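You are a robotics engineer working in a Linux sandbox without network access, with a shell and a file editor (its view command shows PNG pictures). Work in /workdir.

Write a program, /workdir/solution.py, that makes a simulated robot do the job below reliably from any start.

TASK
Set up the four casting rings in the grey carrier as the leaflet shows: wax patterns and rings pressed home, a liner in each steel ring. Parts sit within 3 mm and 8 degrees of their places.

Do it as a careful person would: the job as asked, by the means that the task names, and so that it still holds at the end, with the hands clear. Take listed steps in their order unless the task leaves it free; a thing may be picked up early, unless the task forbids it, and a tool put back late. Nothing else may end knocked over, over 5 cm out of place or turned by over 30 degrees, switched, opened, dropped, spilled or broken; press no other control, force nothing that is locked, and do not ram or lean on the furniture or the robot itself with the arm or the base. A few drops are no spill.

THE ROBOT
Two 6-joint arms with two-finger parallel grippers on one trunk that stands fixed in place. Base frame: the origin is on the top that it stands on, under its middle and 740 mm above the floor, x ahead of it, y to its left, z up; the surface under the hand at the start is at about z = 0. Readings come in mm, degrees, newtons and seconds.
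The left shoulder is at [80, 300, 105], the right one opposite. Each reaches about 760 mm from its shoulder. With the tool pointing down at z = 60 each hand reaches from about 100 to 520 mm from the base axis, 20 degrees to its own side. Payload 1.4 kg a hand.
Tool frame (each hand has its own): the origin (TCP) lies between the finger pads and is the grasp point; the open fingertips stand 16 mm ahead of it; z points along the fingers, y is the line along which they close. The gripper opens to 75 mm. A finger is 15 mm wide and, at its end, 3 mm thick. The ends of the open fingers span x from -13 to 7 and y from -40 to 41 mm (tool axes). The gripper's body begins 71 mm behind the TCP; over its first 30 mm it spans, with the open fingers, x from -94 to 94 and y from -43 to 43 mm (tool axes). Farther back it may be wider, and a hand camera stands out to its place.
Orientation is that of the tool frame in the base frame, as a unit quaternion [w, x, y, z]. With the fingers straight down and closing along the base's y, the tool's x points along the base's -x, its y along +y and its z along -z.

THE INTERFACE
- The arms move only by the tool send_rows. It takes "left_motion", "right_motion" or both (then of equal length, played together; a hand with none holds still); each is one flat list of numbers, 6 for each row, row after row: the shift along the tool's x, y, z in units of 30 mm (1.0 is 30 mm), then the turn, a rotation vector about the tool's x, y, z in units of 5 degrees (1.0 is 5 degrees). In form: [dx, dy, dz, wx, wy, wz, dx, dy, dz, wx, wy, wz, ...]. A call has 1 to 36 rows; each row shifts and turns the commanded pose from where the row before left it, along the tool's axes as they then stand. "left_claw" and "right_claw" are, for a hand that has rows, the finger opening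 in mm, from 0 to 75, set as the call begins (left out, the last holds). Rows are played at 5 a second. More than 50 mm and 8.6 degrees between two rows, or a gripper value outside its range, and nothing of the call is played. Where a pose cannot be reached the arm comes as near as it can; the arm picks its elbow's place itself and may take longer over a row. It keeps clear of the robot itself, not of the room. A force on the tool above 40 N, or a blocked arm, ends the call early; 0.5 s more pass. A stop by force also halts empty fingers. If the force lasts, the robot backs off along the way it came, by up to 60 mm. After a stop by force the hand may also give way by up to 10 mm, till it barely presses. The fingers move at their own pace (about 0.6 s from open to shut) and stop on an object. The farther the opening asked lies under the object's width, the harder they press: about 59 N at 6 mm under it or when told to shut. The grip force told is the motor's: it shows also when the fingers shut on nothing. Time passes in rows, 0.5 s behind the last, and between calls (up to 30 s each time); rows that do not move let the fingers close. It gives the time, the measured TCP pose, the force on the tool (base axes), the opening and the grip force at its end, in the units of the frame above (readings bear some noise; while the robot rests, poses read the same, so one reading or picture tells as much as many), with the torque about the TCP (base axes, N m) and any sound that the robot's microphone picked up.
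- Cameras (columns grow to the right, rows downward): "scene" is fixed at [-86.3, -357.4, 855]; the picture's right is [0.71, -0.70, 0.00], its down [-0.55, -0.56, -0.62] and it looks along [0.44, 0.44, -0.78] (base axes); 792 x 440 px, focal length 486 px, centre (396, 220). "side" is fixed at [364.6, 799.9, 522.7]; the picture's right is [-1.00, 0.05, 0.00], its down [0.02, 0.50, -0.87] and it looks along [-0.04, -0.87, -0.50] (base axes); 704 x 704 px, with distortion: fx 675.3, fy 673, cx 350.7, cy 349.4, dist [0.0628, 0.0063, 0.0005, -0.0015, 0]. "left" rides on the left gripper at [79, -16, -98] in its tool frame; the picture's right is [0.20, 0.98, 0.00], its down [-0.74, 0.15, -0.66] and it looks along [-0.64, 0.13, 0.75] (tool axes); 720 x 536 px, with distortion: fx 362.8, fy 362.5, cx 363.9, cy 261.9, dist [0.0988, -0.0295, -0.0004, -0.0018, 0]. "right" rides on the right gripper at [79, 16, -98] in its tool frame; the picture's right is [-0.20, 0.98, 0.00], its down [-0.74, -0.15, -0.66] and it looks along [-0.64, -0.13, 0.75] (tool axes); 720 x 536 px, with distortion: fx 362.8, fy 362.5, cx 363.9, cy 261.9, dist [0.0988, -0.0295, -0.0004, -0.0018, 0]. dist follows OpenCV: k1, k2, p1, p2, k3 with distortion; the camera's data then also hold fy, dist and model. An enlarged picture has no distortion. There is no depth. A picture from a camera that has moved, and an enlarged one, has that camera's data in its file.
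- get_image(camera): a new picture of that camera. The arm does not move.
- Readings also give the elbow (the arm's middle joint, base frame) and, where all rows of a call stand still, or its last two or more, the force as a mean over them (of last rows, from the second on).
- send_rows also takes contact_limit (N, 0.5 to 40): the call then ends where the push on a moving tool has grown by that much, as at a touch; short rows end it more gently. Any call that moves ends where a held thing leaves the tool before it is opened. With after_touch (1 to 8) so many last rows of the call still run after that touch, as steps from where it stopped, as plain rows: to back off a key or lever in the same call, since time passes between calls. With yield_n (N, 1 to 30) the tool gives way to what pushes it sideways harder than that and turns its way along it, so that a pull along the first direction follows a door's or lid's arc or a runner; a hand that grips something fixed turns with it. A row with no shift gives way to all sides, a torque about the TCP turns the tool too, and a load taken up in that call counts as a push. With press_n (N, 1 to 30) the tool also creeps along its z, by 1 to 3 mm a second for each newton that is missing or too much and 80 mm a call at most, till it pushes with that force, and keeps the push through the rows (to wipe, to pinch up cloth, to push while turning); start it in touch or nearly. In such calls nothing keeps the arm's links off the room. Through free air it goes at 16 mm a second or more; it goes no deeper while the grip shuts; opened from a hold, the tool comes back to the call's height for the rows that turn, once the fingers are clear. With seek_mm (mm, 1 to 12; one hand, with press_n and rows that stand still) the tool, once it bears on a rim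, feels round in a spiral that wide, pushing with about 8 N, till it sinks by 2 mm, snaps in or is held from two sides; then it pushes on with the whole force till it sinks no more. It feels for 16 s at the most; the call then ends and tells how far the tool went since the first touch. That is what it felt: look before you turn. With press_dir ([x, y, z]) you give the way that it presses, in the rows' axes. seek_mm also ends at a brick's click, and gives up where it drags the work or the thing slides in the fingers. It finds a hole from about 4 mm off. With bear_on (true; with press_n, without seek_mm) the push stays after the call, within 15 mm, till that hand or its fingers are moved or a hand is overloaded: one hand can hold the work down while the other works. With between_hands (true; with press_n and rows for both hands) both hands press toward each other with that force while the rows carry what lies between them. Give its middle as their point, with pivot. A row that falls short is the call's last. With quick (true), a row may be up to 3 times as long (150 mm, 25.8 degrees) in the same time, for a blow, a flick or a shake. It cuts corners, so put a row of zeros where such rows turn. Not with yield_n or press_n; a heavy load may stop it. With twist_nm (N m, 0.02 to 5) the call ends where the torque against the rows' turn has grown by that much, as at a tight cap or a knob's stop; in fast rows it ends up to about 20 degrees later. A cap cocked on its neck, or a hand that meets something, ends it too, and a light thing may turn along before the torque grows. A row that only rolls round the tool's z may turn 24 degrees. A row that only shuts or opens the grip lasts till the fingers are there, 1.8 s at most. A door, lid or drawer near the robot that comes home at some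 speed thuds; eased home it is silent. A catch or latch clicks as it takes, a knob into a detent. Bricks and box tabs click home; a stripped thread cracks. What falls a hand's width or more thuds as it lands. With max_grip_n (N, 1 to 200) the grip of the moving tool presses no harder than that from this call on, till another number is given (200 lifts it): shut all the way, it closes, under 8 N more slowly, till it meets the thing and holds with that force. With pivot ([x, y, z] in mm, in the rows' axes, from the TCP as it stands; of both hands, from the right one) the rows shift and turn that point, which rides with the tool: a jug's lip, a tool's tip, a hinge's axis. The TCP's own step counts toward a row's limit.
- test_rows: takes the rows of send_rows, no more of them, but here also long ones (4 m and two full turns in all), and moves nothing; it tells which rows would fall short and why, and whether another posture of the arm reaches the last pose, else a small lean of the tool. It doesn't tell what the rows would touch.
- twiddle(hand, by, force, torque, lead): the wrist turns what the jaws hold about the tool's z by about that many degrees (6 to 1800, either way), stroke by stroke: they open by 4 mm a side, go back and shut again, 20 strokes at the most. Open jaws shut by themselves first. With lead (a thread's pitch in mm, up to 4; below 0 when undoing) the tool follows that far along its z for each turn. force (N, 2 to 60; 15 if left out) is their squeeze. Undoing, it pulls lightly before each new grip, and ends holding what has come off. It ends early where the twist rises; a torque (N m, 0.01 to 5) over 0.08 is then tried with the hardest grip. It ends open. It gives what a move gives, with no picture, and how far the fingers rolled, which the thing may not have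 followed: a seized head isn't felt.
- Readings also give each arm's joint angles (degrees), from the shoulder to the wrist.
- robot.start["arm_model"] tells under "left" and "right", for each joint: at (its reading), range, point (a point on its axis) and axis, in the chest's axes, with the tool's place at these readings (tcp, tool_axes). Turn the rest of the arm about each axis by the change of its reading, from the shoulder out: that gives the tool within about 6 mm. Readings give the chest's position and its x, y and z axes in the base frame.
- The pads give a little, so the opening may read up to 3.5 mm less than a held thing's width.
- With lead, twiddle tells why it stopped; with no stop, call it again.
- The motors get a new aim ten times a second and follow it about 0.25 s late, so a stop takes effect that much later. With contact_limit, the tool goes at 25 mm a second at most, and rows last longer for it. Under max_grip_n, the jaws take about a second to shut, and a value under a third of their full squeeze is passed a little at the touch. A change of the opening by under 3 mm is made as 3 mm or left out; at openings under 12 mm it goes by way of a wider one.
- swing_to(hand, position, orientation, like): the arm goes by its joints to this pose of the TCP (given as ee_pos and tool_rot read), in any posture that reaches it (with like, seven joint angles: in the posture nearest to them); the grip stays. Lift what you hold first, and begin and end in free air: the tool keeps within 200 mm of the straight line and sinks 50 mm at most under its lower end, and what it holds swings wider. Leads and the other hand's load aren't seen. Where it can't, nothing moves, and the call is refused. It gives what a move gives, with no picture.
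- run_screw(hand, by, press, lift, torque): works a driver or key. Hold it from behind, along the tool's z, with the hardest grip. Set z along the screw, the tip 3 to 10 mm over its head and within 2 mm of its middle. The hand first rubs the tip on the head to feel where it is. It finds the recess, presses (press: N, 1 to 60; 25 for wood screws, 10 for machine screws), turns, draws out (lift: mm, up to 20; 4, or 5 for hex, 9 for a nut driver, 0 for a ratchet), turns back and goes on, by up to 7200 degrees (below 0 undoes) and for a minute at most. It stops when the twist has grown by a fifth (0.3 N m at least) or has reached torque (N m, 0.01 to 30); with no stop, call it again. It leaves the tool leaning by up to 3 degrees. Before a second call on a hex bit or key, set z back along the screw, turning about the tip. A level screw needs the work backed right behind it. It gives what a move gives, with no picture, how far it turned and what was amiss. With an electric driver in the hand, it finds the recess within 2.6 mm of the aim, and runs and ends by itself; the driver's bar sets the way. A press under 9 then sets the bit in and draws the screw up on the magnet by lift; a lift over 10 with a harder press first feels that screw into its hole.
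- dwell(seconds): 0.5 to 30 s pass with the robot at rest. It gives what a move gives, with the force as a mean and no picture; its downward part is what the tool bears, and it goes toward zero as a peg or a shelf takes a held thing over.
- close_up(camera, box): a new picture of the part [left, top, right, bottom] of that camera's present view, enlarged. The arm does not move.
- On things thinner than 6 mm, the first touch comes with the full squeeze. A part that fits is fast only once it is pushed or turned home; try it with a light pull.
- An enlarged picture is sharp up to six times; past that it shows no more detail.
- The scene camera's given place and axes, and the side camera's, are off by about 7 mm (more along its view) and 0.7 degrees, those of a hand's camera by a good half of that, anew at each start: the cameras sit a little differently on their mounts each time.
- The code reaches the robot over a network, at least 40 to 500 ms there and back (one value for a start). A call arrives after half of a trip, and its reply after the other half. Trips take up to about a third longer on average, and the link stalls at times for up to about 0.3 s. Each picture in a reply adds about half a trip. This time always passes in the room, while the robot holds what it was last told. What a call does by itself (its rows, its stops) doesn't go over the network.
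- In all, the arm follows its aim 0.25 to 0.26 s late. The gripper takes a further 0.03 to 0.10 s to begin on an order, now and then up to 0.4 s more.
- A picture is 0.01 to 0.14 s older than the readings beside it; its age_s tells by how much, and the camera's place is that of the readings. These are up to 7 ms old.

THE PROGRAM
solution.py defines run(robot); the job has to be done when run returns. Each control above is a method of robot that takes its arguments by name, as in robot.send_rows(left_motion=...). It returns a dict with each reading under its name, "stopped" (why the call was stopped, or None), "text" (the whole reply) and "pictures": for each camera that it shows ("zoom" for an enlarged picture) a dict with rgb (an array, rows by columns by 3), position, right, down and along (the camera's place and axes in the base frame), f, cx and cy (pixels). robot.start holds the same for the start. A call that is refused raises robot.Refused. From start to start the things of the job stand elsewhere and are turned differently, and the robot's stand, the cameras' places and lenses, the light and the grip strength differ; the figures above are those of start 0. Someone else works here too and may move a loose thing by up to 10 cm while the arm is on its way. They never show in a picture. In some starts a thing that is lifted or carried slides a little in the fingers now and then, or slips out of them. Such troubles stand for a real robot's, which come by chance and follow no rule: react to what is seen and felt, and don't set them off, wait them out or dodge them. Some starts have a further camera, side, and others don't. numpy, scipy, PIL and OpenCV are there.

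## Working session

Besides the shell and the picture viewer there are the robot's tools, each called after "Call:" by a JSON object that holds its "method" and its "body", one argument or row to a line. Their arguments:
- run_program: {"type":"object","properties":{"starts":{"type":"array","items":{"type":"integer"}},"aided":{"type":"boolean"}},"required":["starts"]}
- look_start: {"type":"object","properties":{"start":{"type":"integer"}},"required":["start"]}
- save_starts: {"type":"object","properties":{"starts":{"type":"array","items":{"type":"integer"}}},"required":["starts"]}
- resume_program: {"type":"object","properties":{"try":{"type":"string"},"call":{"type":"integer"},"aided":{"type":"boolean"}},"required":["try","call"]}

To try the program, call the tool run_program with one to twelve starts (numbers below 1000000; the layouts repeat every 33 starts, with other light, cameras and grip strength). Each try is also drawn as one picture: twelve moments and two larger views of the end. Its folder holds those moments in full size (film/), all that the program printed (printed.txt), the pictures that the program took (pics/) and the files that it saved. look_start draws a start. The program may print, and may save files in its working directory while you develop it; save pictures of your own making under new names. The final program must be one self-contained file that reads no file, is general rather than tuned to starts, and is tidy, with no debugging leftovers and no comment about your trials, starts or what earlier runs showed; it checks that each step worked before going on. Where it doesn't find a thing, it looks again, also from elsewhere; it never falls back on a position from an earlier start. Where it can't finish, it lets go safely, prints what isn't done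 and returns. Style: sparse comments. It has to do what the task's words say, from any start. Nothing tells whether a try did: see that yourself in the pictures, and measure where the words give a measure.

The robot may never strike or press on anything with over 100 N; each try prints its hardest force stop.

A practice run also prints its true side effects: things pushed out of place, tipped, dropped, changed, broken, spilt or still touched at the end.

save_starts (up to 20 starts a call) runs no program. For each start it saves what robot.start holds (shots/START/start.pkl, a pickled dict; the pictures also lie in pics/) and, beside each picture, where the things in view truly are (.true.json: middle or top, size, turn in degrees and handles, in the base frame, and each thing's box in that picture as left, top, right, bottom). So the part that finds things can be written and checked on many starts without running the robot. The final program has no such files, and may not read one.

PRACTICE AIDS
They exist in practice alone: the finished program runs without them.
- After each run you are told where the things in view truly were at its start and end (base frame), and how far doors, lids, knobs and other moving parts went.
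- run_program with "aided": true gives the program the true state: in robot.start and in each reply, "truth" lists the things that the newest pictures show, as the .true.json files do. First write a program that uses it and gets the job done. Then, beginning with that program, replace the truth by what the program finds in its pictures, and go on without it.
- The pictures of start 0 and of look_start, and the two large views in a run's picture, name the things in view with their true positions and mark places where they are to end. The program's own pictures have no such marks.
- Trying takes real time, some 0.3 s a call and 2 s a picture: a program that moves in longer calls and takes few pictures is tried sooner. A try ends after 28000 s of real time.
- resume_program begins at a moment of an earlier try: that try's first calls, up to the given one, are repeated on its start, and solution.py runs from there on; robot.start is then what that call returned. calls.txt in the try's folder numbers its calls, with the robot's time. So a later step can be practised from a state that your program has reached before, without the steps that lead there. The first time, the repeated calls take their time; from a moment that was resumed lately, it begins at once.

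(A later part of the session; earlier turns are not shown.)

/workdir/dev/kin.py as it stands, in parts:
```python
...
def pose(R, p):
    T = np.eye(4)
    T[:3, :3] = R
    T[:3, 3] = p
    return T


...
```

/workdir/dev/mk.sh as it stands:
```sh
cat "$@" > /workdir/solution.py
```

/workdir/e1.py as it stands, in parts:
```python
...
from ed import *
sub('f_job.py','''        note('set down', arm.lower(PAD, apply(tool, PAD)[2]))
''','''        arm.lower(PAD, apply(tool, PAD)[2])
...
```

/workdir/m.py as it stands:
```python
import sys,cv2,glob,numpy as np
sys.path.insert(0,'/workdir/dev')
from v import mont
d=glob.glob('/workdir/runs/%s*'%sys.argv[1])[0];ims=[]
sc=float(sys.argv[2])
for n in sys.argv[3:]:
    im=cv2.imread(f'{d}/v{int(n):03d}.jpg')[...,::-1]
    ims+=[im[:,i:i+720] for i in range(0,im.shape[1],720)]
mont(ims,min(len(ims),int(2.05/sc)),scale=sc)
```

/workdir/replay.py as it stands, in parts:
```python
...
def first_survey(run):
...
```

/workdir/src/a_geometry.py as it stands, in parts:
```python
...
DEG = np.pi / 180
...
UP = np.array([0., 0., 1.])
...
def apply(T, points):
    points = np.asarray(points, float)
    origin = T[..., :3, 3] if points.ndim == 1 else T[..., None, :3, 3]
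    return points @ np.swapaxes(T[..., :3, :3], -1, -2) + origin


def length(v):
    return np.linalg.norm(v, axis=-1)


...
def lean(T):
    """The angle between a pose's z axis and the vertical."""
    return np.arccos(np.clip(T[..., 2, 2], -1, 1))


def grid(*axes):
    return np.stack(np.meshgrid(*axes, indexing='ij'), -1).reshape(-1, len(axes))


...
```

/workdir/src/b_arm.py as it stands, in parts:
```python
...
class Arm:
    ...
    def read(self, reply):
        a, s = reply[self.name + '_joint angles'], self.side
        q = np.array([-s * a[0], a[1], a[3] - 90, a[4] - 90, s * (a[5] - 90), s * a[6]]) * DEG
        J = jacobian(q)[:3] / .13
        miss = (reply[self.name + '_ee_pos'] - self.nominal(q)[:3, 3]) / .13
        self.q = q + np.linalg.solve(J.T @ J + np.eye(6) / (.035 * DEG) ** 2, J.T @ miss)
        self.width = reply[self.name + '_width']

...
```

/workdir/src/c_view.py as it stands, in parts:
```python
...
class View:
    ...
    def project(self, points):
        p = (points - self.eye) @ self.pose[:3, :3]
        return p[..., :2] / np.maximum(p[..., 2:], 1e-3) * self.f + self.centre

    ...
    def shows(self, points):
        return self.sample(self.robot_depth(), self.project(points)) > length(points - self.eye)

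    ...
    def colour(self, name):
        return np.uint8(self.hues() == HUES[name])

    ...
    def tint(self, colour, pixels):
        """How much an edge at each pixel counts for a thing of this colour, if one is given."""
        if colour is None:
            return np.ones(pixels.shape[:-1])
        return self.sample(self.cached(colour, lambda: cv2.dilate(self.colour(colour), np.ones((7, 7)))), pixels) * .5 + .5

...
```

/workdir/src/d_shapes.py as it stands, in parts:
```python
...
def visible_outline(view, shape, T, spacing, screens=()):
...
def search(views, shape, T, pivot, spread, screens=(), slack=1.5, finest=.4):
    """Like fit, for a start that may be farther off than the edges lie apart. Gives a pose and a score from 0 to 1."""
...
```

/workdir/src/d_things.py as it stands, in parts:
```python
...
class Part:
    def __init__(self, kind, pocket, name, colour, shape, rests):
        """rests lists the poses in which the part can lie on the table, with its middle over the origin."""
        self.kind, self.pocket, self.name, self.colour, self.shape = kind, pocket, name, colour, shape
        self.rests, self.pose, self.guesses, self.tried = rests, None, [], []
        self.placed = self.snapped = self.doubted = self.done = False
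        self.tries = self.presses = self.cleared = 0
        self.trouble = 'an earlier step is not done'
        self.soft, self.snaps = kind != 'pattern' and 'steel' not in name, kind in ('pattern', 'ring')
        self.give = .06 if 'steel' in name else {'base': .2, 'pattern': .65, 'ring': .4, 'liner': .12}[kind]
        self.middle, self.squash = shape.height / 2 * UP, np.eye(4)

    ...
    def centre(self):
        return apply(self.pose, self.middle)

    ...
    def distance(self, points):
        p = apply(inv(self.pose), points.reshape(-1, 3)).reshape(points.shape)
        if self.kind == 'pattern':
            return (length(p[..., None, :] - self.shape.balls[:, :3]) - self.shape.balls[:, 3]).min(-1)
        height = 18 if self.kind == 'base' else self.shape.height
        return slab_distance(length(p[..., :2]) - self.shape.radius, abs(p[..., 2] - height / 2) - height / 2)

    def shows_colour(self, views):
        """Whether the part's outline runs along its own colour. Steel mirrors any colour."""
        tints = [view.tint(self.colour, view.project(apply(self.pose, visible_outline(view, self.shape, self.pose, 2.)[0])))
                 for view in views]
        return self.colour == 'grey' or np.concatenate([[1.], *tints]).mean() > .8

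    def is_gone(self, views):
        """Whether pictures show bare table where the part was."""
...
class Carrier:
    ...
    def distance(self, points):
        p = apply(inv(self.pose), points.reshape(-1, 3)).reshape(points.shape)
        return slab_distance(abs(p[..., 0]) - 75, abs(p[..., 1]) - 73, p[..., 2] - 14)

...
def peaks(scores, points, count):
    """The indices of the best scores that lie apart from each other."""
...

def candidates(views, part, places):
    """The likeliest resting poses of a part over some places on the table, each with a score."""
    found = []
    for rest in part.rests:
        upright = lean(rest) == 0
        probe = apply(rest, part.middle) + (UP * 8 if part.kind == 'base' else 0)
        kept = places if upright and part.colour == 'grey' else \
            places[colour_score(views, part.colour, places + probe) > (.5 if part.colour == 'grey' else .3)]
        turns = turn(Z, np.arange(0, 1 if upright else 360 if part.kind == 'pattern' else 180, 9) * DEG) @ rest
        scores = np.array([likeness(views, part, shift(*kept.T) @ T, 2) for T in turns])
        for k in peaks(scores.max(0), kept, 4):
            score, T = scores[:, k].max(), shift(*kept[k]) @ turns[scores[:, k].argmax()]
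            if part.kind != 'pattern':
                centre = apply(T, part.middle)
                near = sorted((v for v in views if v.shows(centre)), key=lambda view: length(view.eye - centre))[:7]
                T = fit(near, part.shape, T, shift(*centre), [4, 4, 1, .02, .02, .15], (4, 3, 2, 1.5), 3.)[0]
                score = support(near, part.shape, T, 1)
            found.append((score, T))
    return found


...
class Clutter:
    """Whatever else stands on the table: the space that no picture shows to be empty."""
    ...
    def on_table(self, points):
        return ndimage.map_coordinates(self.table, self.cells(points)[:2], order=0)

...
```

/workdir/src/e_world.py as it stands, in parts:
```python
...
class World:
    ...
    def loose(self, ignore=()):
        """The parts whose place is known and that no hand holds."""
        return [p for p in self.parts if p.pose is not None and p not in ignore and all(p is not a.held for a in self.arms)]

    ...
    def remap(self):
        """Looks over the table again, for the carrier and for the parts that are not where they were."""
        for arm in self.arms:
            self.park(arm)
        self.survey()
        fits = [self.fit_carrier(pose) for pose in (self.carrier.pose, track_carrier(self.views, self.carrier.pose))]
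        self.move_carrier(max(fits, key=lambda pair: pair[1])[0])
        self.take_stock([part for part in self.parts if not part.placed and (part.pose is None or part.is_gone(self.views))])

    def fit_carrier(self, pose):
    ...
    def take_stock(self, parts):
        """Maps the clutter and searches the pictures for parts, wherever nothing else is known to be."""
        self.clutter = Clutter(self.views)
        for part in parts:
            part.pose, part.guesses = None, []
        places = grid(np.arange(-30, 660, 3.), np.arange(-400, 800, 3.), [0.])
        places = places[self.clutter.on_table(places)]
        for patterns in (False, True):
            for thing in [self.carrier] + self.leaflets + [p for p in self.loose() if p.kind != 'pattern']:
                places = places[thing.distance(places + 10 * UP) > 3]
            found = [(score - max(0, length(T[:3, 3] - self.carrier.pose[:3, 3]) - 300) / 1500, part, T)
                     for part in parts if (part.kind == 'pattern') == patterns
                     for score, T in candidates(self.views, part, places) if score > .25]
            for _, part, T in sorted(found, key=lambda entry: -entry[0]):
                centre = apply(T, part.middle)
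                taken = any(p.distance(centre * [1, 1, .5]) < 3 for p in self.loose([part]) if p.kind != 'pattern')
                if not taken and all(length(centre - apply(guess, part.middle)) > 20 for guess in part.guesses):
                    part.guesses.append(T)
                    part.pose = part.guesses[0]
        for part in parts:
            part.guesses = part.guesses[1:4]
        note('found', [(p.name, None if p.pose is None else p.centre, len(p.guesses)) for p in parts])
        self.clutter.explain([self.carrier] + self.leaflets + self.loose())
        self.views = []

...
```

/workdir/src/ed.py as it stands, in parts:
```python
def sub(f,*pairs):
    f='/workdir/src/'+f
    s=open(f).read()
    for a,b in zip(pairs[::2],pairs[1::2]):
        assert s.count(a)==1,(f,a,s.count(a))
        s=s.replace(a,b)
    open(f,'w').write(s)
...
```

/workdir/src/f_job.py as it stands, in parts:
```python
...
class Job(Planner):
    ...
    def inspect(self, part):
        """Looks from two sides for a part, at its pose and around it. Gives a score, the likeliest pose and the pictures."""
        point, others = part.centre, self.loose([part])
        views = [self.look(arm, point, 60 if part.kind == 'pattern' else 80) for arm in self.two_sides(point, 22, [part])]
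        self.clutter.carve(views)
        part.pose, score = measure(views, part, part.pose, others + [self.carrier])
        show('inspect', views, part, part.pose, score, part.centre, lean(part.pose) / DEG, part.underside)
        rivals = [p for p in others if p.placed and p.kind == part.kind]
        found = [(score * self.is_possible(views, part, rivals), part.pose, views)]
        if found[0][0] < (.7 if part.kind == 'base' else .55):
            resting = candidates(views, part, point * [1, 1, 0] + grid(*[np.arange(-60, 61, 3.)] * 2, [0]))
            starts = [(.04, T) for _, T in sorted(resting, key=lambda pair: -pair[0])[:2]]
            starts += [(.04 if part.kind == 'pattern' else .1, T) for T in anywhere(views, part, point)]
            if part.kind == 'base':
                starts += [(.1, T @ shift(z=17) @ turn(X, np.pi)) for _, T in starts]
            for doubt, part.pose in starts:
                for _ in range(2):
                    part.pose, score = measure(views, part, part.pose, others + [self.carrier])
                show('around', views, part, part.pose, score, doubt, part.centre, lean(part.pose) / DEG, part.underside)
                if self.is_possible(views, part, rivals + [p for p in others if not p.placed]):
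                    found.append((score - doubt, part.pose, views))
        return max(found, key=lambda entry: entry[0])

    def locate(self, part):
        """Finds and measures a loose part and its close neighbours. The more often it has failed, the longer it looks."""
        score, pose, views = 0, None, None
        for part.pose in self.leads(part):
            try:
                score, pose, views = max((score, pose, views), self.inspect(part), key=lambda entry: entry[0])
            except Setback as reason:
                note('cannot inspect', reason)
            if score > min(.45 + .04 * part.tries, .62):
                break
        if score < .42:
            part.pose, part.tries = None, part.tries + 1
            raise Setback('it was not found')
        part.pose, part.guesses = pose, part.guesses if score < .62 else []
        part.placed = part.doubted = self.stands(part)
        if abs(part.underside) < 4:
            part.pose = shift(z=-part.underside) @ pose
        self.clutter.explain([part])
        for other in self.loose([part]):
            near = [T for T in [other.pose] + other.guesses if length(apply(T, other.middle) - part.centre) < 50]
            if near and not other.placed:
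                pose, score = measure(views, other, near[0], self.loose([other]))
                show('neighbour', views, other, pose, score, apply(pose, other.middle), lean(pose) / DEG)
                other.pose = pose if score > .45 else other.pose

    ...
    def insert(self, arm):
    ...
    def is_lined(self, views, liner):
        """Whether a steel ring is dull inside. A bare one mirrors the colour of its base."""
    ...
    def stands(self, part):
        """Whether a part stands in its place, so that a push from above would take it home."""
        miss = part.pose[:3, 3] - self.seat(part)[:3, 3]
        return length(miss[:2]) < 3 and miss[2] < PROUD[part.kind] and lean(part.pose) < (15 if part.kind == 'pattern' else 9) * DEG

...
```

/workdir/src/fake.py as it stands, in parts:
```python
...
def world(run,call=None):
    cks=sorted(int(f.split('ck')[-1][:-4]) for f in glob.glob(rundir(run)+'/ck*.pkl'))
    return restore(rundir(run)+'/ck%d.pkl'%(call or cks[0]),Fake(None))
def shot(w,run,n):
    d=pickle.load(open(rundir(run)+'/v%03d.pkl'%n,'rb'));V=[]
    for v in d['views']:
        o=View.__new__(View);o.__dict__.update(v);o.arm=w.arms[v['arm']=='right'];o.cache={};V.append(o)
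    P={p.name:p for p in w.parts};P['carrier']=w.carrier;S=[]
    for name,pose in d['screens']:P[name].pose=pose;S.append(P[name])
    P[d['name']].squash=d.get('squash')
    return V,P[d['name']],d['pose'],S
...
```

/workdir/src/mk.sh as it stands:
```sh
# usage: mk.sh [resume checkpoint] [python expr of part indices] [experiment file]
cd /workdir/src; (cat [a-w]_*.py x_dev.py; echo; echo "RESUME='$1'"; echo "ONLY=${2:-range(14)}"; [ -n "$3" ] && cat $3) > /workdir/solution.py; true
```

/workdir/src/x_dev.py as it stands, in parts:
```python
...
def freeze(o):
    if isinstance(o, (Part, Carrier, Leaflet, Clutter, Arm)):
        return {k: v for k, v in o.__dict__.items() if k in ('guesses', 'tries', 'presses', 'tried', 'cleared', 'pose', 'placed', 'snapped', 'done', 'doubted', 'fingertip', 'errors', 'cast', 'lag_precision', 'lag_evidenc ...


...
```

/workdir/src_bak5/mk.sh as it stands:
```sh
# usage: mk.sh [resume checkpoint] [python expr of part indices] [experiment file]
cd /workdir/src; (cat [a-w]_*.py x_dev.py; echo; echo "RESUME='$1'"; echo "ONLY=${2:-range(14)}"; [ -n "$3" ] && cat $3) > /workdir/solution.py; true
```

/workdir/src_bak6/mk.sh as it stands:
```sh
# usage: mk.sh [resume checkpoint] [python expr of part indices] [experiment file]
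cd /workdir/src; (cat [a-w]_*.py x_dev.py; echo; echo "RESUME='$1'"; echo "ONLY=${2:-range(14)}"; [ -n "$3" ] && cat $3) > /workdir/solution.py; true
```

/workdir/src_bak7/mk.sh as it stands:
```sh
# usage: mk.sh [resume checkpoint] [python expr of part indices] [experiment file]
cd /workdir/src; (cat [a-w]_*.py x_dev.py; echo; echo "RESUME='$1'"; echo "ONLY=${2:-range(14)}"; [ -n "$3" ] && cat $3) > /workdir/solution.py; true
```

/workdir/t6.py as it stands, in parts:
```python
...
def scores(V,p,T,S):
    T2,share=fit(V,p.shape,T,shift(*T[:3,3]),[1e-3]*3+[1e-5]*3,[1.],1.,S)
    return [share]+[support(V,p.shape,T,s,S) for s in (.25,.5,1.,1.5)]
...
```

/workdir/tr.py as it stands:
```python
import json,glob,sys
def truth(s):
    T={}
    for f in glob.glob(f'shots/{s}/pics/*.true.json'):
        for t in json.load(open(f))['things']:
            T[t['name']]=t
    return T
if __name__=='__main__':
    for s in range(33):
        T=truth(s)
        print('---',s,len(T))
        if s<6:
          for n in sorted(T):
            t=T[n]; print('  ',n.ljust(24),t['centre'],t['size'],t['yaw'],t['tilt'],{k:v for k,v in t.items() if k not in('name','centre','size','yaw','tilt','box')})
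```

```bash
cd /workdir; cat > t31.py <<'EOF'
exec(open('/workdir/src/fake.py').read())
import re
cv2.setNumThreads(1)
for d in sorted(glob.glob('runs/03[579]_*')):
    run=d.split('/')[-1];w=world(run);cur=None;out=[]
    for l in open(d+'/log.txt'):
        m=re.search(r'#(\d+) (inspect|around) share ([\d.]+)',l)
        if m and float(m[3])>.42:
            try:V,p,pose,S=shot(w,run,int(m[1]))
            except FileNotFoundError: continue
            if p.colour!='grey':continue
            sh=[np.concatenate([[.5]]+[v.tint(c,v.project(apply(pose,visible_outline(v,p.shape,pose,2.)[0]))) for v in V]).mean() for c in ('green','yellow')]
            # surface colour on the outer wall
            out.append('%s#%s %s:%.2f g%.2f y%.2f'%(p.name[0]+p.name.split()[-1][0],m[1],m[2][0],float(m[3]),*sh))
    print(run,' | '.join(out))
EOF
python3 t31.py
```

```text
035_start101 sr#170 i:0.69 g0.50 y0.50 | lr#230 i:0.85 g0.50 y0.50 | sl#251 i:0.89 g0.50 y0.50 | ll#268 i:0.91 g0.50 y0.50 | ll#270 i:0.76 g0.50 y0.50
035_start106 sr#170 i:0.79 g0.50 y0.50 | lr#229 i:0.56 g0.50 y0.50 | lr#231 i:0.70 g0.50 y0.50 | sl#249 i:0.91 g0.50 y0.50 | ll#269 i:0.91 g0.50 y0.50
035_start108 sr#155 i:0.78 g0.50 y0.50 | sr#161 a:0.45 g0.90 y0.50 | sr#174 a:0.51 g0.50 y0.50 | sr#183 a:0.81 g0.50 y0.50 | sr#187 a:0.44 g0.50 y0.50 | lr#230 i:0.73 g0.50 y0.50 | sl#269 i:0.73 g0.50 y0.50 | ll#295 i:0.92 g0.50 y0.50 | ll#297 i:0.93 g0.50 y0.50
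035_start109 sl#453 i:0.88 g0.50 y0.50
035_start124 sr#391 i:0.79 g0.50 y0.50 | sr#394 i:0.75 g0.50 y0.50 | sl#460 i:0.88 g0.50 y0.50 | sl#463 i:0.87 g0.50 y0.50 | sl#487 i:0.87 g0.50 y0.55
035_start88 sr#171 i:0.80 g0.50 y0.50 | sr#174 i:0.74 g0.50 y0.50 | lr#231 i:0.79 g0.50 y0.50 | sl#249 i:0.84 g0.50 y0.50 | ll#275 i:0.92 g0.50 y0.50
037_start142 sr#180 i:0.84 g0.50 y0.50 | sr#183 i:0.74 g0.50 y0.50 | lr#249 i:0.70 g0.50 y0.50 | sl#267 i:0.84 g0.50 y0.50 | ll#293 i:0.81 g0.50 y0.50
037_start157 sr#190 i:0.74 g0.50 y0.50 | sr#193 i:0.80 g0.50 y0.50 | lr#250 i:0.80 g0.50 y0.50 | sl#271 i:0.90 g0.50 y0.50 | sl#274 i:0.82 g0.50 y0.50 | ll#300 i:0.91 g0.50 y0.50
037_start41 sr#170 i:0.67 g0.50 y0.50 | lr#224 i:0.66 g0.50 y0.50 | sl#242 i:0.91 g0.50 y0.50 | ll#262 i:0.71 g0.50 y0.50 | ll#264 i:0.76 g0.50 y0.50
037_start44 sr#170 i:0.66 g0.50 y0.50 | lr#234 i:0.82 g0.50 y0.50 | sl#271 i:0.88 g0.50 y0.50 | ll#294 i:0.92 g0.50 y0.50
037_start45 sr#168 i:0.81 g0.50 y0.50 | lr#243 i:0.59 g0.50 y0.50 | sl#261 i:0.90 g0.50 y0.50 | ll#275 i:0.72 g0.50 y0.50
037_start47 sr#161 i:0.67 g0.50 y0.50 | sr#164 i:0.84 g0.50 y0.50 | lr#221 i:0.86 g0.50 y0.50 | sl#239 i:0.89 g0.50 y0.50 | ll#256 i:0.92 g0.50 y0.50
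039_start48 sr#199 i:0.79 g0.50 y0.50 | lr#302 i:0.83 g0.50 y0.50 | sl#320 i:0.86 g0.50 y0.50 | ll#337 i:0.90 g0.50 y0.50
039_start49 sr#184 i:0.70 g0.50 y0.50 | sr#187 i:0.81 g0.50 y0.50 | sr#190 a:0.78 g0.50 y0.50 | lr#255 i:0.82 g0.52 y0.50 | sl#373 i:0.89 g0.50 y0.50 | ll#399 i:0.53 g0.50 y0.99 | ll#400 a:0.51 g0.50 y0.96 | ll#401 a:0.53 g0.50 y0.97 | ll#402 a:0.56 g0.50 y0.97 | ll#403 a:0.52 g0.50 y0.96 | ll#404 a:0.43 g0.50 y0.91 | ll#409 a:0.70 g0.50 y0.99 | ll#410 a:0.58 g0.50 y0.94 | ll#414 a:0.56 g0.50 y0.98 | ll#415 a:0.54 g0.50 y0.98 | ll#416 a:0.57 g0.50 y0.96 | ll#417 a:0.47 g0.50 y0.96 | ll#418 a:0.43 g0.50 y0.83 | ll#427 a:0.49 g0.51 y0.50 | ll#430 i:0.43 g0.50 y0.50 | ll#431 a:0.47 g0.50 y0.50 | ll#432 a:0.49 g0.50 y0.50 | ll#433 a:0.52 g0.50 y0.50 | ll#434 a:0.46 g0.50 y0.50 | ll#446 a:0.43 g0.50 y0.50 | ll#449 a:0.43 g0.50 y0.50 | ll#450 a:0.45 g0.50 y0.50 | ll#454 i:0.57 g0.50 y0.50 | ll#459 i:0.52 g0.50 y0.50 | ll#463 a:0.52 g0.50 y0.50 | ll#474 a:0.48 g0.50 y0.50 | ll#477 i:0.48 g0.50 y0.50 | ll#478 a:0.47 g0.50 y0.50 | ll#480 a:0.44 g0.51 y0.50 | ll#484 a:0.50 g0.50 y0.50 | ll#486 a:0.55 g0.50 y1.00 | ll#488 a:0.50 g0.50 y0.50 | ll#491 a:0.53 g0.50 y0.50 | ll#493 a:0.60 g0.50 y0.50 | ll#496 a:0.56 g0.50 y1.00 | ll#498 a:0.53 g0.50 y1.00 | ll#499 a:0.58 g0.50 y1.00 | ll#500 a:0.43 g0.50 y0.77 | ll#505 i:0.54 g0.50 y0.51 | ll#508 a:0.47 g0.50 y0.50 | ll#512 a:0.47 g0.50 y0.50 | ll#530 a:0.47 g0.50 y0.50 | ll#532 a:0.44 g0.50 y0.50 | ll#533 a:0.52 g0.50 y0.50 | ll#534 a:0.49 g0.50 y0.50 | ll#535 i:0.52 g0.50 y0.50 | ll#537 a:0.52 g0.50 y0.50 | ll#538 a:0.51 g0.51 y0.50 | ll#539 a:0.48 g0.50 y0.50 | ll#544 a:0.46 g0.52 y0.87 | ll#545 a:0.44 g0.51 y0.50 | ll#546 a:0.50 g0.50 y0.84 | ll#547 i:0.48 g0.86 y0.52 | ll#550 a:0.46 g0.88 y0.54 | ll#552 a:0.49 g0.93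 y0.50 | ll#556 a:0.47 g0.50 y0.99 | ll#557 a:0.47 g0.50 y0.70
039_start50 sr#139 i:0.79 g0.50 y0.50 | sr#142 i:0.84 g0.51 y0.50 | lr#205 i:0.69 g0.50 y0.50 | sl#226 i:0.64 g0.50 y0.50 | ll#252 i:0.76 g0.50 y0.50
039_start51 sr#140 i:0.76 g0.50 y0.50 | sr#143 i:0.72 g0.50 y0.50 | lr#200 i:0.78 g0.50 y0.50 | sl#221 i:0.92 g0.50 y0.50 | ll#238 i:0.72 g0.50 y0.50
039_start52 sr#214 i:0.84 g0.50 y0.50 | sr#217 i:0.78 g0.50 y0.50 | lr#283 i:0.72 g0.50 y0.50 | sl#307 i:0.84 g0.50 y0.50 | sl#309 i:0.89 g0.50 y0.50 | ll#329 i:0.68 g0.50 y0.50
039_start53 sr#160 i:0.81 g0.50 y0.51 | lr#237 i:0.80 g0.50 y0.50 | sl#255 i:0.87 g0.50 y0.50 | ll#275 i:0.93 g0.50 y0.50
```

```bash
cd /workdir; cp -r src src_bak8; python3 - <<'EOF'
import sys;sys.path.insert(0,'/workdir/src')
from ed import *
print(open('/workdir/src/ed.py').read())
sub('d_things.py','''        """Whether the part's outline runs along its own colour. Steel mirrors any colour."""
        tints = [view.tint(self.colour, view.project(apply(self.pose, visible_outline(view, self.shape, self.pose, 2.)[0])))
                 for view in views]
        return self.colour == 'grey' or np.concatenate([[1.], *tints]).mean() > .8
''','''        """Whether the part's outline runs along its own colour or, for a grey part, not along that of a silicone ring."""
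        outlines = [view.project(apply(self.pose, visible_outline(view, self.shape, self.pose, 2.)[0])) for view in views]

        def share(colour):
            return 2 * np.concatenate([[.75], *(view.tint(colour, pixels) for view, pixels in zip(views, outlines))]).mean() - 1

        return max(share('green'), share('yellow')) < .4 if self.colour == 'grey' else share(self.colour) > .6
''')
sub('e_world.py','''        for patterns in (False, True):
            for thing in [self.carrier] + self.leaflets + [p for p in self.loose() if p.kind != 'pattern']:
                places = places[thing.distance(places + 10 * UP) > 3]
            found = [(score - max(0, length(T[:3, 3] - self.carrier.pose[:3, 3]) - 300) / 1500, part, T)
                     for part in parts if (part.kind == 'pattern') == patterns
                     for score, T in candidates(self.views, part, places) if score > .25]
''','''        patterns, grey = [p for p in parts if p.kind == 'pattern'], [p for p in parts if p.colour == 'grey']
        for group in ([p for p in parts if p not in patterns + grey], grey, patterns):
            for thing in [self.carrier] + self.leaflets + [p for p in self.loose() if p.kind != 'pattern']:
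                places = places[thing.distance(places + 10 * UP) > 3]
            found = [(score - max(0, length(T[:3, 3] - self.carrier.pose[:3, 3]) - 300) / 1500, part, T)
                     for part in group for score, T in candidates(self.views, part, places) if score > .25]
''','''        """Maps the clutter and searches the pictures for parts, wherever nothing else is known to be."""''',
'''        """Maps the clutter and searches the pictures for parts, the plainest first, wherever nothing else is known to be."""''',
'''        self.take_stock([part for part in self.parts if not part.placed and (part.pose is None or part.is_gone(self.views))])
''','''        mixed_up = any(part.missed for part in self.parts)
        self.take_stock([p for p in self.parts if not p.placed and (mixed_up or p.pose is None or p.is_gone(self.views))])
''')
sub('d_things.py','self.placed = self.snapped = self.doubted = self.done = False','self.placed = self.snapped = self.doubted = self.missed = self.done = False')
sub('f_job.py','''        if score < .42:
            part.pose, part.tries = None, part.tries + 1
''','''        part.missed = score < .42
        if part.missed:
            part.pose, part.tries = None, part.tries + 1
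''','''        return part.underside > floor - 5 and part.shows_colour(views) \\
            and all(rival.distance(part.centre[None])[0] > -2 for rival in rivals)
''','''        if part.kind == 'liner' and self.stands(part) and not self.is_lined(views, part):
            return False
        return part.underside > floor - 5 and part.shows_colour(views) \\
            and all(rival.distance(part.centre[None])[0] > -2 for rival in rivals)
''')
sub('x_dev.py',"'doubted', ","'doubted', 'missed', ")
EOF
cat > t32.py <<'EOF'
exec(open('/workdir/replay.py').read())
def note(*a):pass
for run in sys.argv[1:]:
    w,T,off=first_survey(run);n=len(w.views);w.take_stock(w.parts);out=[]
    for p in w.parts:
        e=[int(length(apply(P,p.middle)-off-T[p.name]['centre'])) for P in ([p.pose] if p.pose is not None else [])+p.guesses] if p.name in T else 'notruth'
        if e=='notruth' or not e or e[0]>12: out.append((p.name,e))
    print(run,n,out,flush=True)
EOF
R=$(ls runs | grep '^03[4579]_'); A=$(echo "$R" | awk 'NR%2'); B=$(echo "$R" | awk 'NR%2==0'); (OMP_NUM_THREADS=1 python3 t32.py $A > o0.txt 2>&1 &) ; (OMP_NUM_THREADS=1 python3 t32.py $B > o1.txt 2>&1 &); sleep 560; cat o0.txt o1.txt
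```

```text
def sub(f,*pairs):
    f='/workdir/src/'+f
    s=open(f).read()
    for a,b in zip(pairs[::2],pairs[1::2]):
        assert s.count(a)==1,(f,a,s.count(a))
        s=s.replace(a,b)
    open(f,'w').write(s)
def cut(f,a,b,new):
    f='/workdir/src/'+f
    s=open(f).read();i=s.index(a);j=s.index(b,i) if b else len(s)
    open(f,'w').write(s[:i]+new+s[j:])

034_start67 39 []
034_start70 39 []
034_start76 39 [('green sprue base', [22]), ('yellow sprue base', [18]), ('green wax pattern', [23, 544, 544, 573]), ('yellow wax pattern', [16, 562, 131, 146]), ('large ring liner', [14, 471])]
035_start101 43 [('blue wax pattern', [16, 726, 751, 805])]
035_start108 39 [('green silicone ring', [65, 5])]
035_start124 51 []
037_start142 42 [('green sprue base', [23]), ('yellow sprue base', [20]), ('green wax pattern', [20, 573, 122, 72]), ('yellow wax pattern', [15, 100, 415, 93]), ('large ring liner', [16])]
odd /workdir/runs/034_start68/pics/150_zoom.json 1
odd /workdir/runs/034_start68/pics/193_zoom.json 1
034_start68 49 [('red wax pattern', [15, 773, 943]), ('blue wax pattern', [14, 722, 756, 776])]
034_start73 39 []
034_start91 46 [('blue wax pattern', [776, 800, 971, 952])]
035_start106 43 []
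035_start109 42 [('green sprue base', [20]), ('yellow sprue base', [18]), ('blue sprue base', [13]), ('green wax pattern', [21, 570, 113, 78]), ('yellow wax pattern', [14, 14, 415, 448]), ('large steel ring', [14]), ('large ring liner', [17])]
035_start88 47 []
```

```bash
cd /workdir; sleep 420; tail -n +8 o0.txt; tail -n +9 o1.txt; pgrep -f t32.py; grep -n "blue wax" runs/034_start91/log.txt | cut -c1-100 | head; python3 -c "
from tr import truth
print(truth(25)['blue wax pattern'])"
```

```text
037_start41 39 []
037_start45 43 []
039_start48 43 []
039_start50 39 []
039_start52 43 []
037_start157 47 []
037_start44 39 []
037_start47 39 [('red wax pattern', 'notruth')]
039_start49 43 []
039_start51 39 []
039_start53 43 []
4:[161] found [('red sprue base', array([373.1, 720.6,  10.8]), 0), ('green sprue base', array([138.
304:[826] ===== blue wax pattern t=1541 cpu=286 rss=514
311:[832] plan blue wax pattern worth -26.3 left tilt 15 roll 0 True Grip(height=18.5, girth=8, open
322:[863] plan blue wax pattern worth 20.0 left tilt 15 roll 0 False Grip(height=32, girth=24.322000
{'name': 'blue wax pattern', 'centre': [438.0, 564.0, 18.0], 'size': [28.0, 26.0, 36.0], 'yaw': -166.0, 'tilt': 114, 'foot_top_z': [-4.0, 39.0], 'box': [243, 380, 286, 412]}
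```

```bash
cd /workdir; sed -n 4p runs/034_start91/log.txt | grep -o "'blue wax[^)]*)[^)]*)"; sed -n 304,312p runs/034_start91/log.txt | cut -c1-200; python3 -c "
from tr import truth
T=truth(25)
import numpy as np
for n,t in T.items():
    if np.hypot(*(np.array(t['centre'])-[438,564,0])[:2])<120: print(t)
for s in range(33):
    print(s,[(n,t['tilt'],t['centre'][2]) for n,t in truth(s).items() if ('pattern' in n and (t['centre'][2]>8 or t['tilt']>90)) or ('base' in n and t['tilt']>3) or (('ring' in n) and 3<t['tilt']<87)])
"
```

```text
'blue wax pattern', array([426. , 566. ,  18.3]), 3)
[826] ===== blue wax pattern t=1541 cpu=286 rss=514
[832] #182 inspect share 0.32 [426.3 567.9  16.5] 76.15
[832] #183 around share 0.24 0.04 [422.8 567.7  15.9] 83.33 3.88
[832] #184 around share 0.28 0.04 [427.2 566.1   4.5] 74.18 -4.09
[832] #185 around share 0.61 0.04 [425.8 564.6  18. ] 114.09 -0.66
[832] #186 around share 0.17 0.04 [410.3 576.1  22.8] 14.11 5.24
[832] #187 around share 0.12 0.04 [374.7 588.5  51.7] 127.88 30.92
[832] plan blue wax pattern worth -26.3 left tilt 15 roll 0 True Grip(height=18.5, girth=8, opening=17) 0
[835] #188 pregrasp share 0.52
{'name': 'green wax pattern', 'centre': [424.0, 653.0, 4.0], 'size': [20.0, 10.0, 36.0], 'yaw': 43.0, 'tilt': 87, 'foot_top_z': [-3.0, 11.0], 'box': [341, 383, 377, 405]}
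{'name': 'blue wax pattern', 'centre': [438.0, 564.0, 18.0], 'size': [28.0, 26.0, 36.0], 'yaw': -166.0, 'tilt': 114, 'foot_top_z': [-4.0, 39.0], 'box': [243, 380, 286, 412]}
0 []
1 []
2 []
3 []
4 []
5 []
6 []
7 []
8 []
9 []
10 []
11 []
12 []
13 []
14 []
15 []
16 []
17 []
18 []
19 []
20 []
21 []
22 []
23 []
24 []
25 [('blue wax pattern', 114, 18.0)]
26 []
27 []
28 []
29 []
30 []
31 []
32 []
```

```bash
cd /workdir; cat > t33.py <<'EOF'
exec(open('/workdir/replay.py').read())
w,T,off=first_survey(sys.argv[1]);print(len(w.views),''.join(v.arm.name[0] for v in w.views),off)
views=w.views;w.clutter=Clutter(views)
places = grid(np.arange(-30, 660, 3.), np.arange(-400, 800, 3.), [0.])
places = places[w.clutter.on_table(places)]
for thing in [w.carrier]+w.leaflets: places=places[thing.distance(places+10*UP)>3]
p=w.parts[7]
for s,P in candidates(views,p,places):
    c=apply(P,p.middle);print('    %.2f'%s,c,int(lean(P)/DEG))
c=np.array([426,565,18.]);ims=[]
for v in views:
    if v.shows(c):
        x,y=v.project(c).astype(int);im=cv2.getRectSubPix(gam(v.rgb,.7),(100,100),(float(x),float(y)));ims.append(cv2.resize(im,(300,300)));print(v.arm.name,length(v.eye-c))
while len(ims)%5:ims.append(0*ims[0])
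cv2.imwrite('m1.png',np.vstack([np.hstack(ims[i:i+5]) for i in range(0,len(ims),5)])[...,::-1])
EOF
python3 t33.py 034_start91
```

```text
46 llllllllllrrrrrrrlllllllllllrrrrrrrrrrrrrrrrrr [-13.34   1.79   0.  ]
    0.52 [ 318.   -400.      7.26] 72
    0.46 [ 363.   -388.      7.26] 72
    0.45 [ 390.   -382.      7.26] 72
    0.44 [ 411.   -370.      7.26] 72
    0.55 [ 321.   -400.     18.26] 72
    0.48 [ 360.   -385.     18.26] 72
    0.47 [ 234.   -187.     18.26] 72
    0.46 [ 333.   -229.     18.26] 72
left 404.2665280224728
left 274.45180347765927
left 406.88879742881096
left 407.6716546182145
left 396.64810140370025
left 397.35076146777084
left 485.863306215046
left 389.5936235972526
left 458.37174577946007
right 671.5426996555682
right 655.858829727536
right 574.6034688989879
right 543.6769836985754
right 481.3264307924751
right 636.0082835488909
right 623.9246630114012
right 538.7200151218904
right 427.692174109915
right 506.3943916218623
right 669.7159212358525
right 544.9648491152637
right 664.3580239046146
```

View /workdir/m1.png

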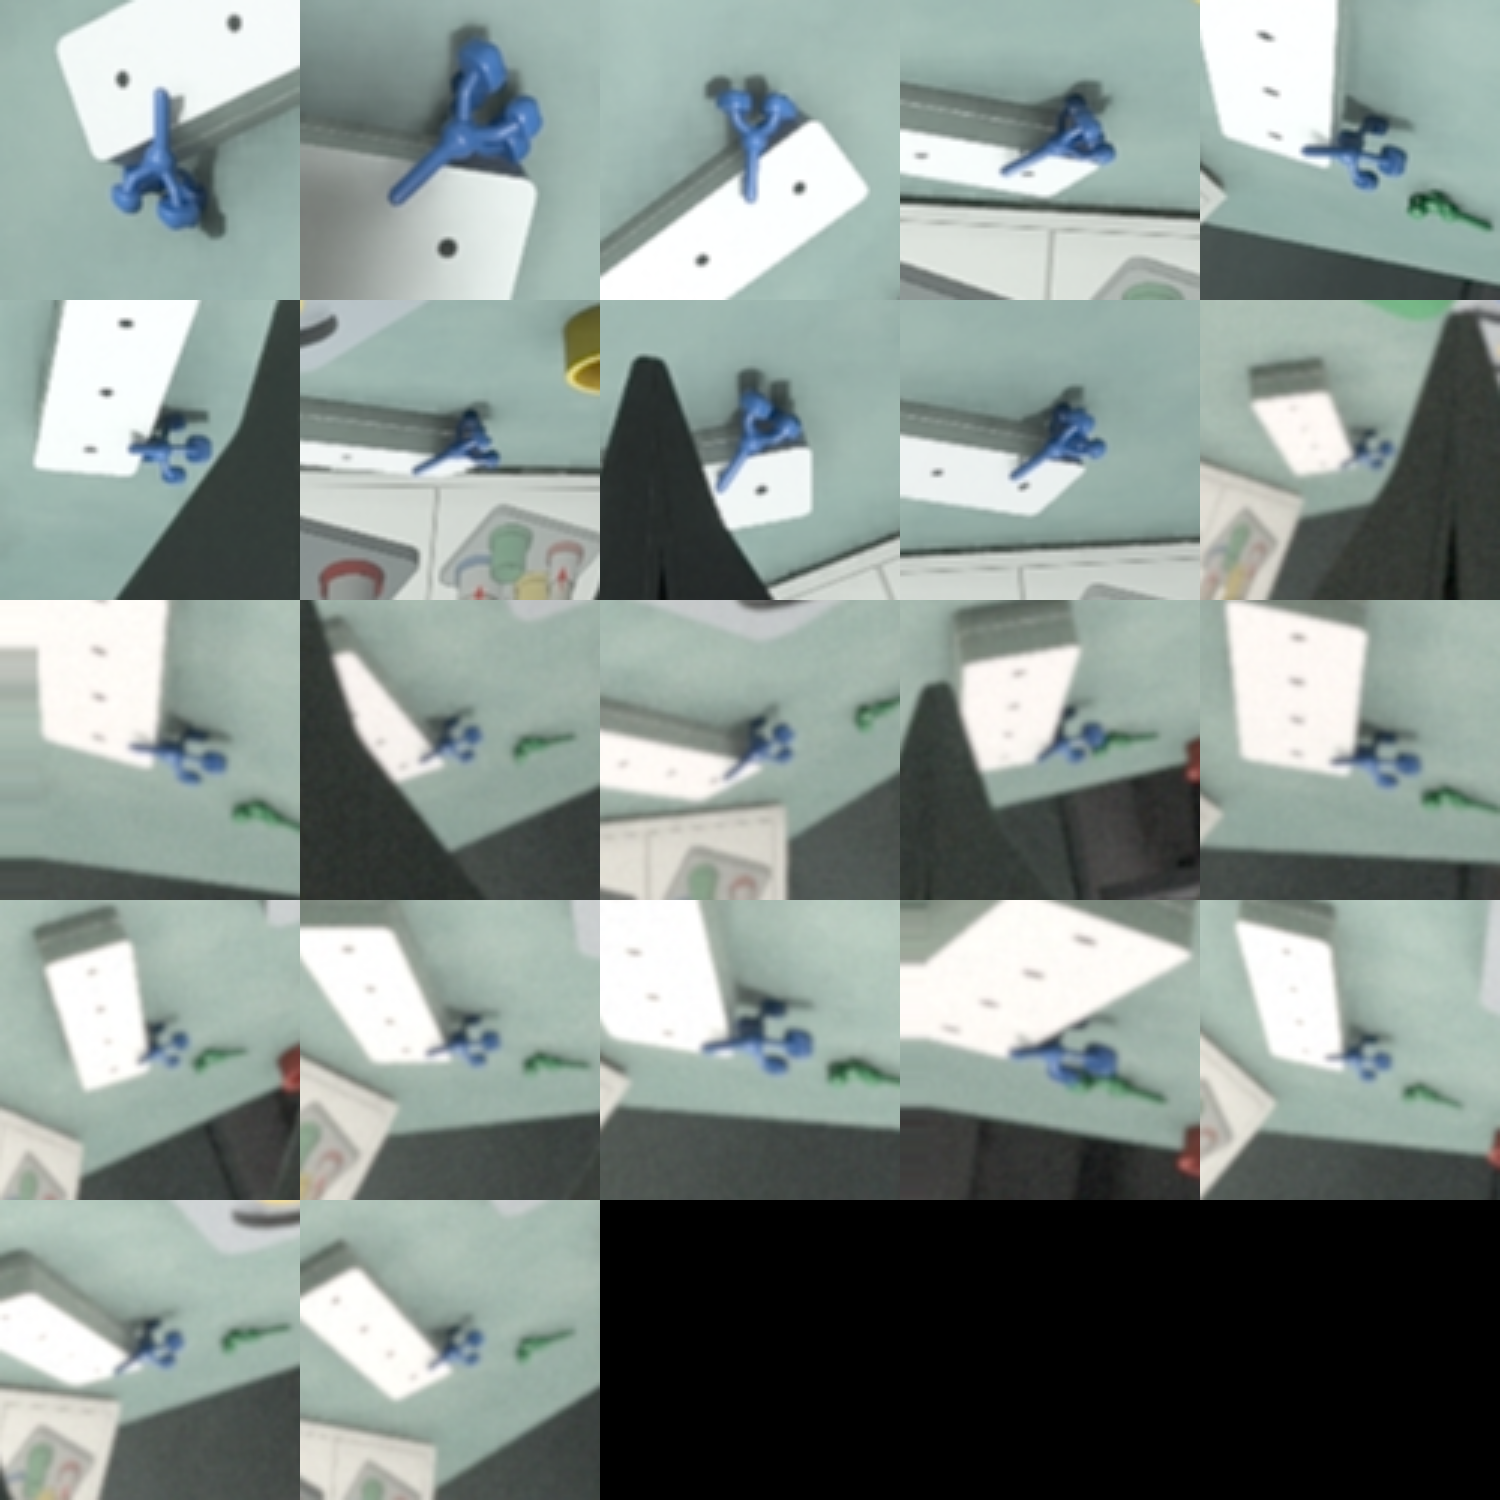

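```bash
cd /workdir; python3 - <<'EOF'
import sys;sys.path.insert(0,'/workdir/src')
from ed import *
sub('d_things.py','''def candidates(views, part, places):
    """The likeliest resting poses of a part over some places on the table, each with a score."""
    found = []
''','''def candidates(views, part, places, middle):
    """The likeliest resting poses of a part over some places on the table, each with a score that falls far from a middle."""
    found = []
''','''        for k in peaks(scores.max(0), kept, 4):
''','''        remoteness = np.maximum(length(kept - middle) - 300, 0) / 1500
        for k in peaks(scores.max(0) - remoteness, kept, 4):
''','''            found.append((score, T))
    return found
''','''            found.append((score - remoteness[k], T))
    return found
''')
sub('e_world.py','''            found = [(score - max(0, length(T[:3, 3] - self.carrier.pose[:3, 3]) - 300) / 1500, part, T)
                     for part in group for score, T in candidates(self.views, part, places) if score > .25]
''','''            found = [(score, part, T) for part in group
                     for score, T in candidates(self.views, part, places, self.carrier.pose[:3, 3]) if score > .18]
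''')
sub('f_job.py',"grid(*[np.arange(-60, 61, 3.)] * 2, [0]))","grid(*[np.arange(-60, 61, 3.)] * 2, [0]), point)")
EOF
(OMP_NUM_THREADS=1 python3 t32.py 034_start91 035_start101 037_start157 039_start49 > o0.txt 2>&1 &) ; OMP_NUM_THREADS=1 python3 t32.py 034_start68 035_start108 035_start124 034_start76 > o1.txt 2>&1; sleep 20; cat o0.txt o1.txt
```

```text
034_start91 46 []
035_start101 43 [('blue wax pattern', [16, 726, 260, 480])]
037_start157 47 []
039_start49 43 []
odd /workdir/runs/034_start68/pics/150_zoom.json 1
odd /workdir/runs/034_start68/pics/193_zoom.json 1
034_start68 49 [('red wax pattern', [15, 174, 196, 179]), ('blue wax pattern', [14, 269, 756, 253])]
035_start108 39 [('green silicone ring', [65, 5])]
035_start124 51 []
034_start76 39 [('green sprue base', [22]), ('yellow sprue base', [18]), ('green wax pattern', [23, 544, 544, 573]), ('yellow wax pattern', [16, 562, 131, 143]), ('large ring liner', [14])]
```

```bash
cd /workdir; sh src/mk.sh "" ""; for r in 039_start51 039_start53; do awk '/===== red wax/{f=1} /===== green wax/{f=0} f' runs/$r/log.txt | grep -i "snap\|review\|=====" | cut -c1-160; done; python3 m.py 039_start51 .5 $(grep -o '#[0-9]* review' runs/039_start51/log.txt | tail -2 | tr -dc '0-9\n'); cp m1.png m2.png;  python3 m.py 039_start53 .5 $(grep -o '#[0-9]* review' runs/039_start53/log.txt | tail -2 | tr -dc '0-9\n'); ls runs/039_start51/film
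```

```text
[316] ===== red wax pattern t=627 cpu=145 rss=493
[367] #85 review share 0.61 [0.1 0.3 1. ] 0.18 [60.6 49.1 42.9]
[378] !! send_rows None ['heard: snap']
[371] ===== red wax pattern t=822 cpu=175 rss=506
[417] #91 review share 0.52 [-1.1  0.6  1.3] 3.02 [51.8 52.1 37.4]
[428] !! send_rows None ['heard: snap']
00_0s.png
01_45s.png
02_104s.png
03_164s.png
04_288s.png
05_399s.png
06_612s.png
07_855s.png
08_1056s.png
09_1235s.png
10_1530s.png
11_1701s.png
```

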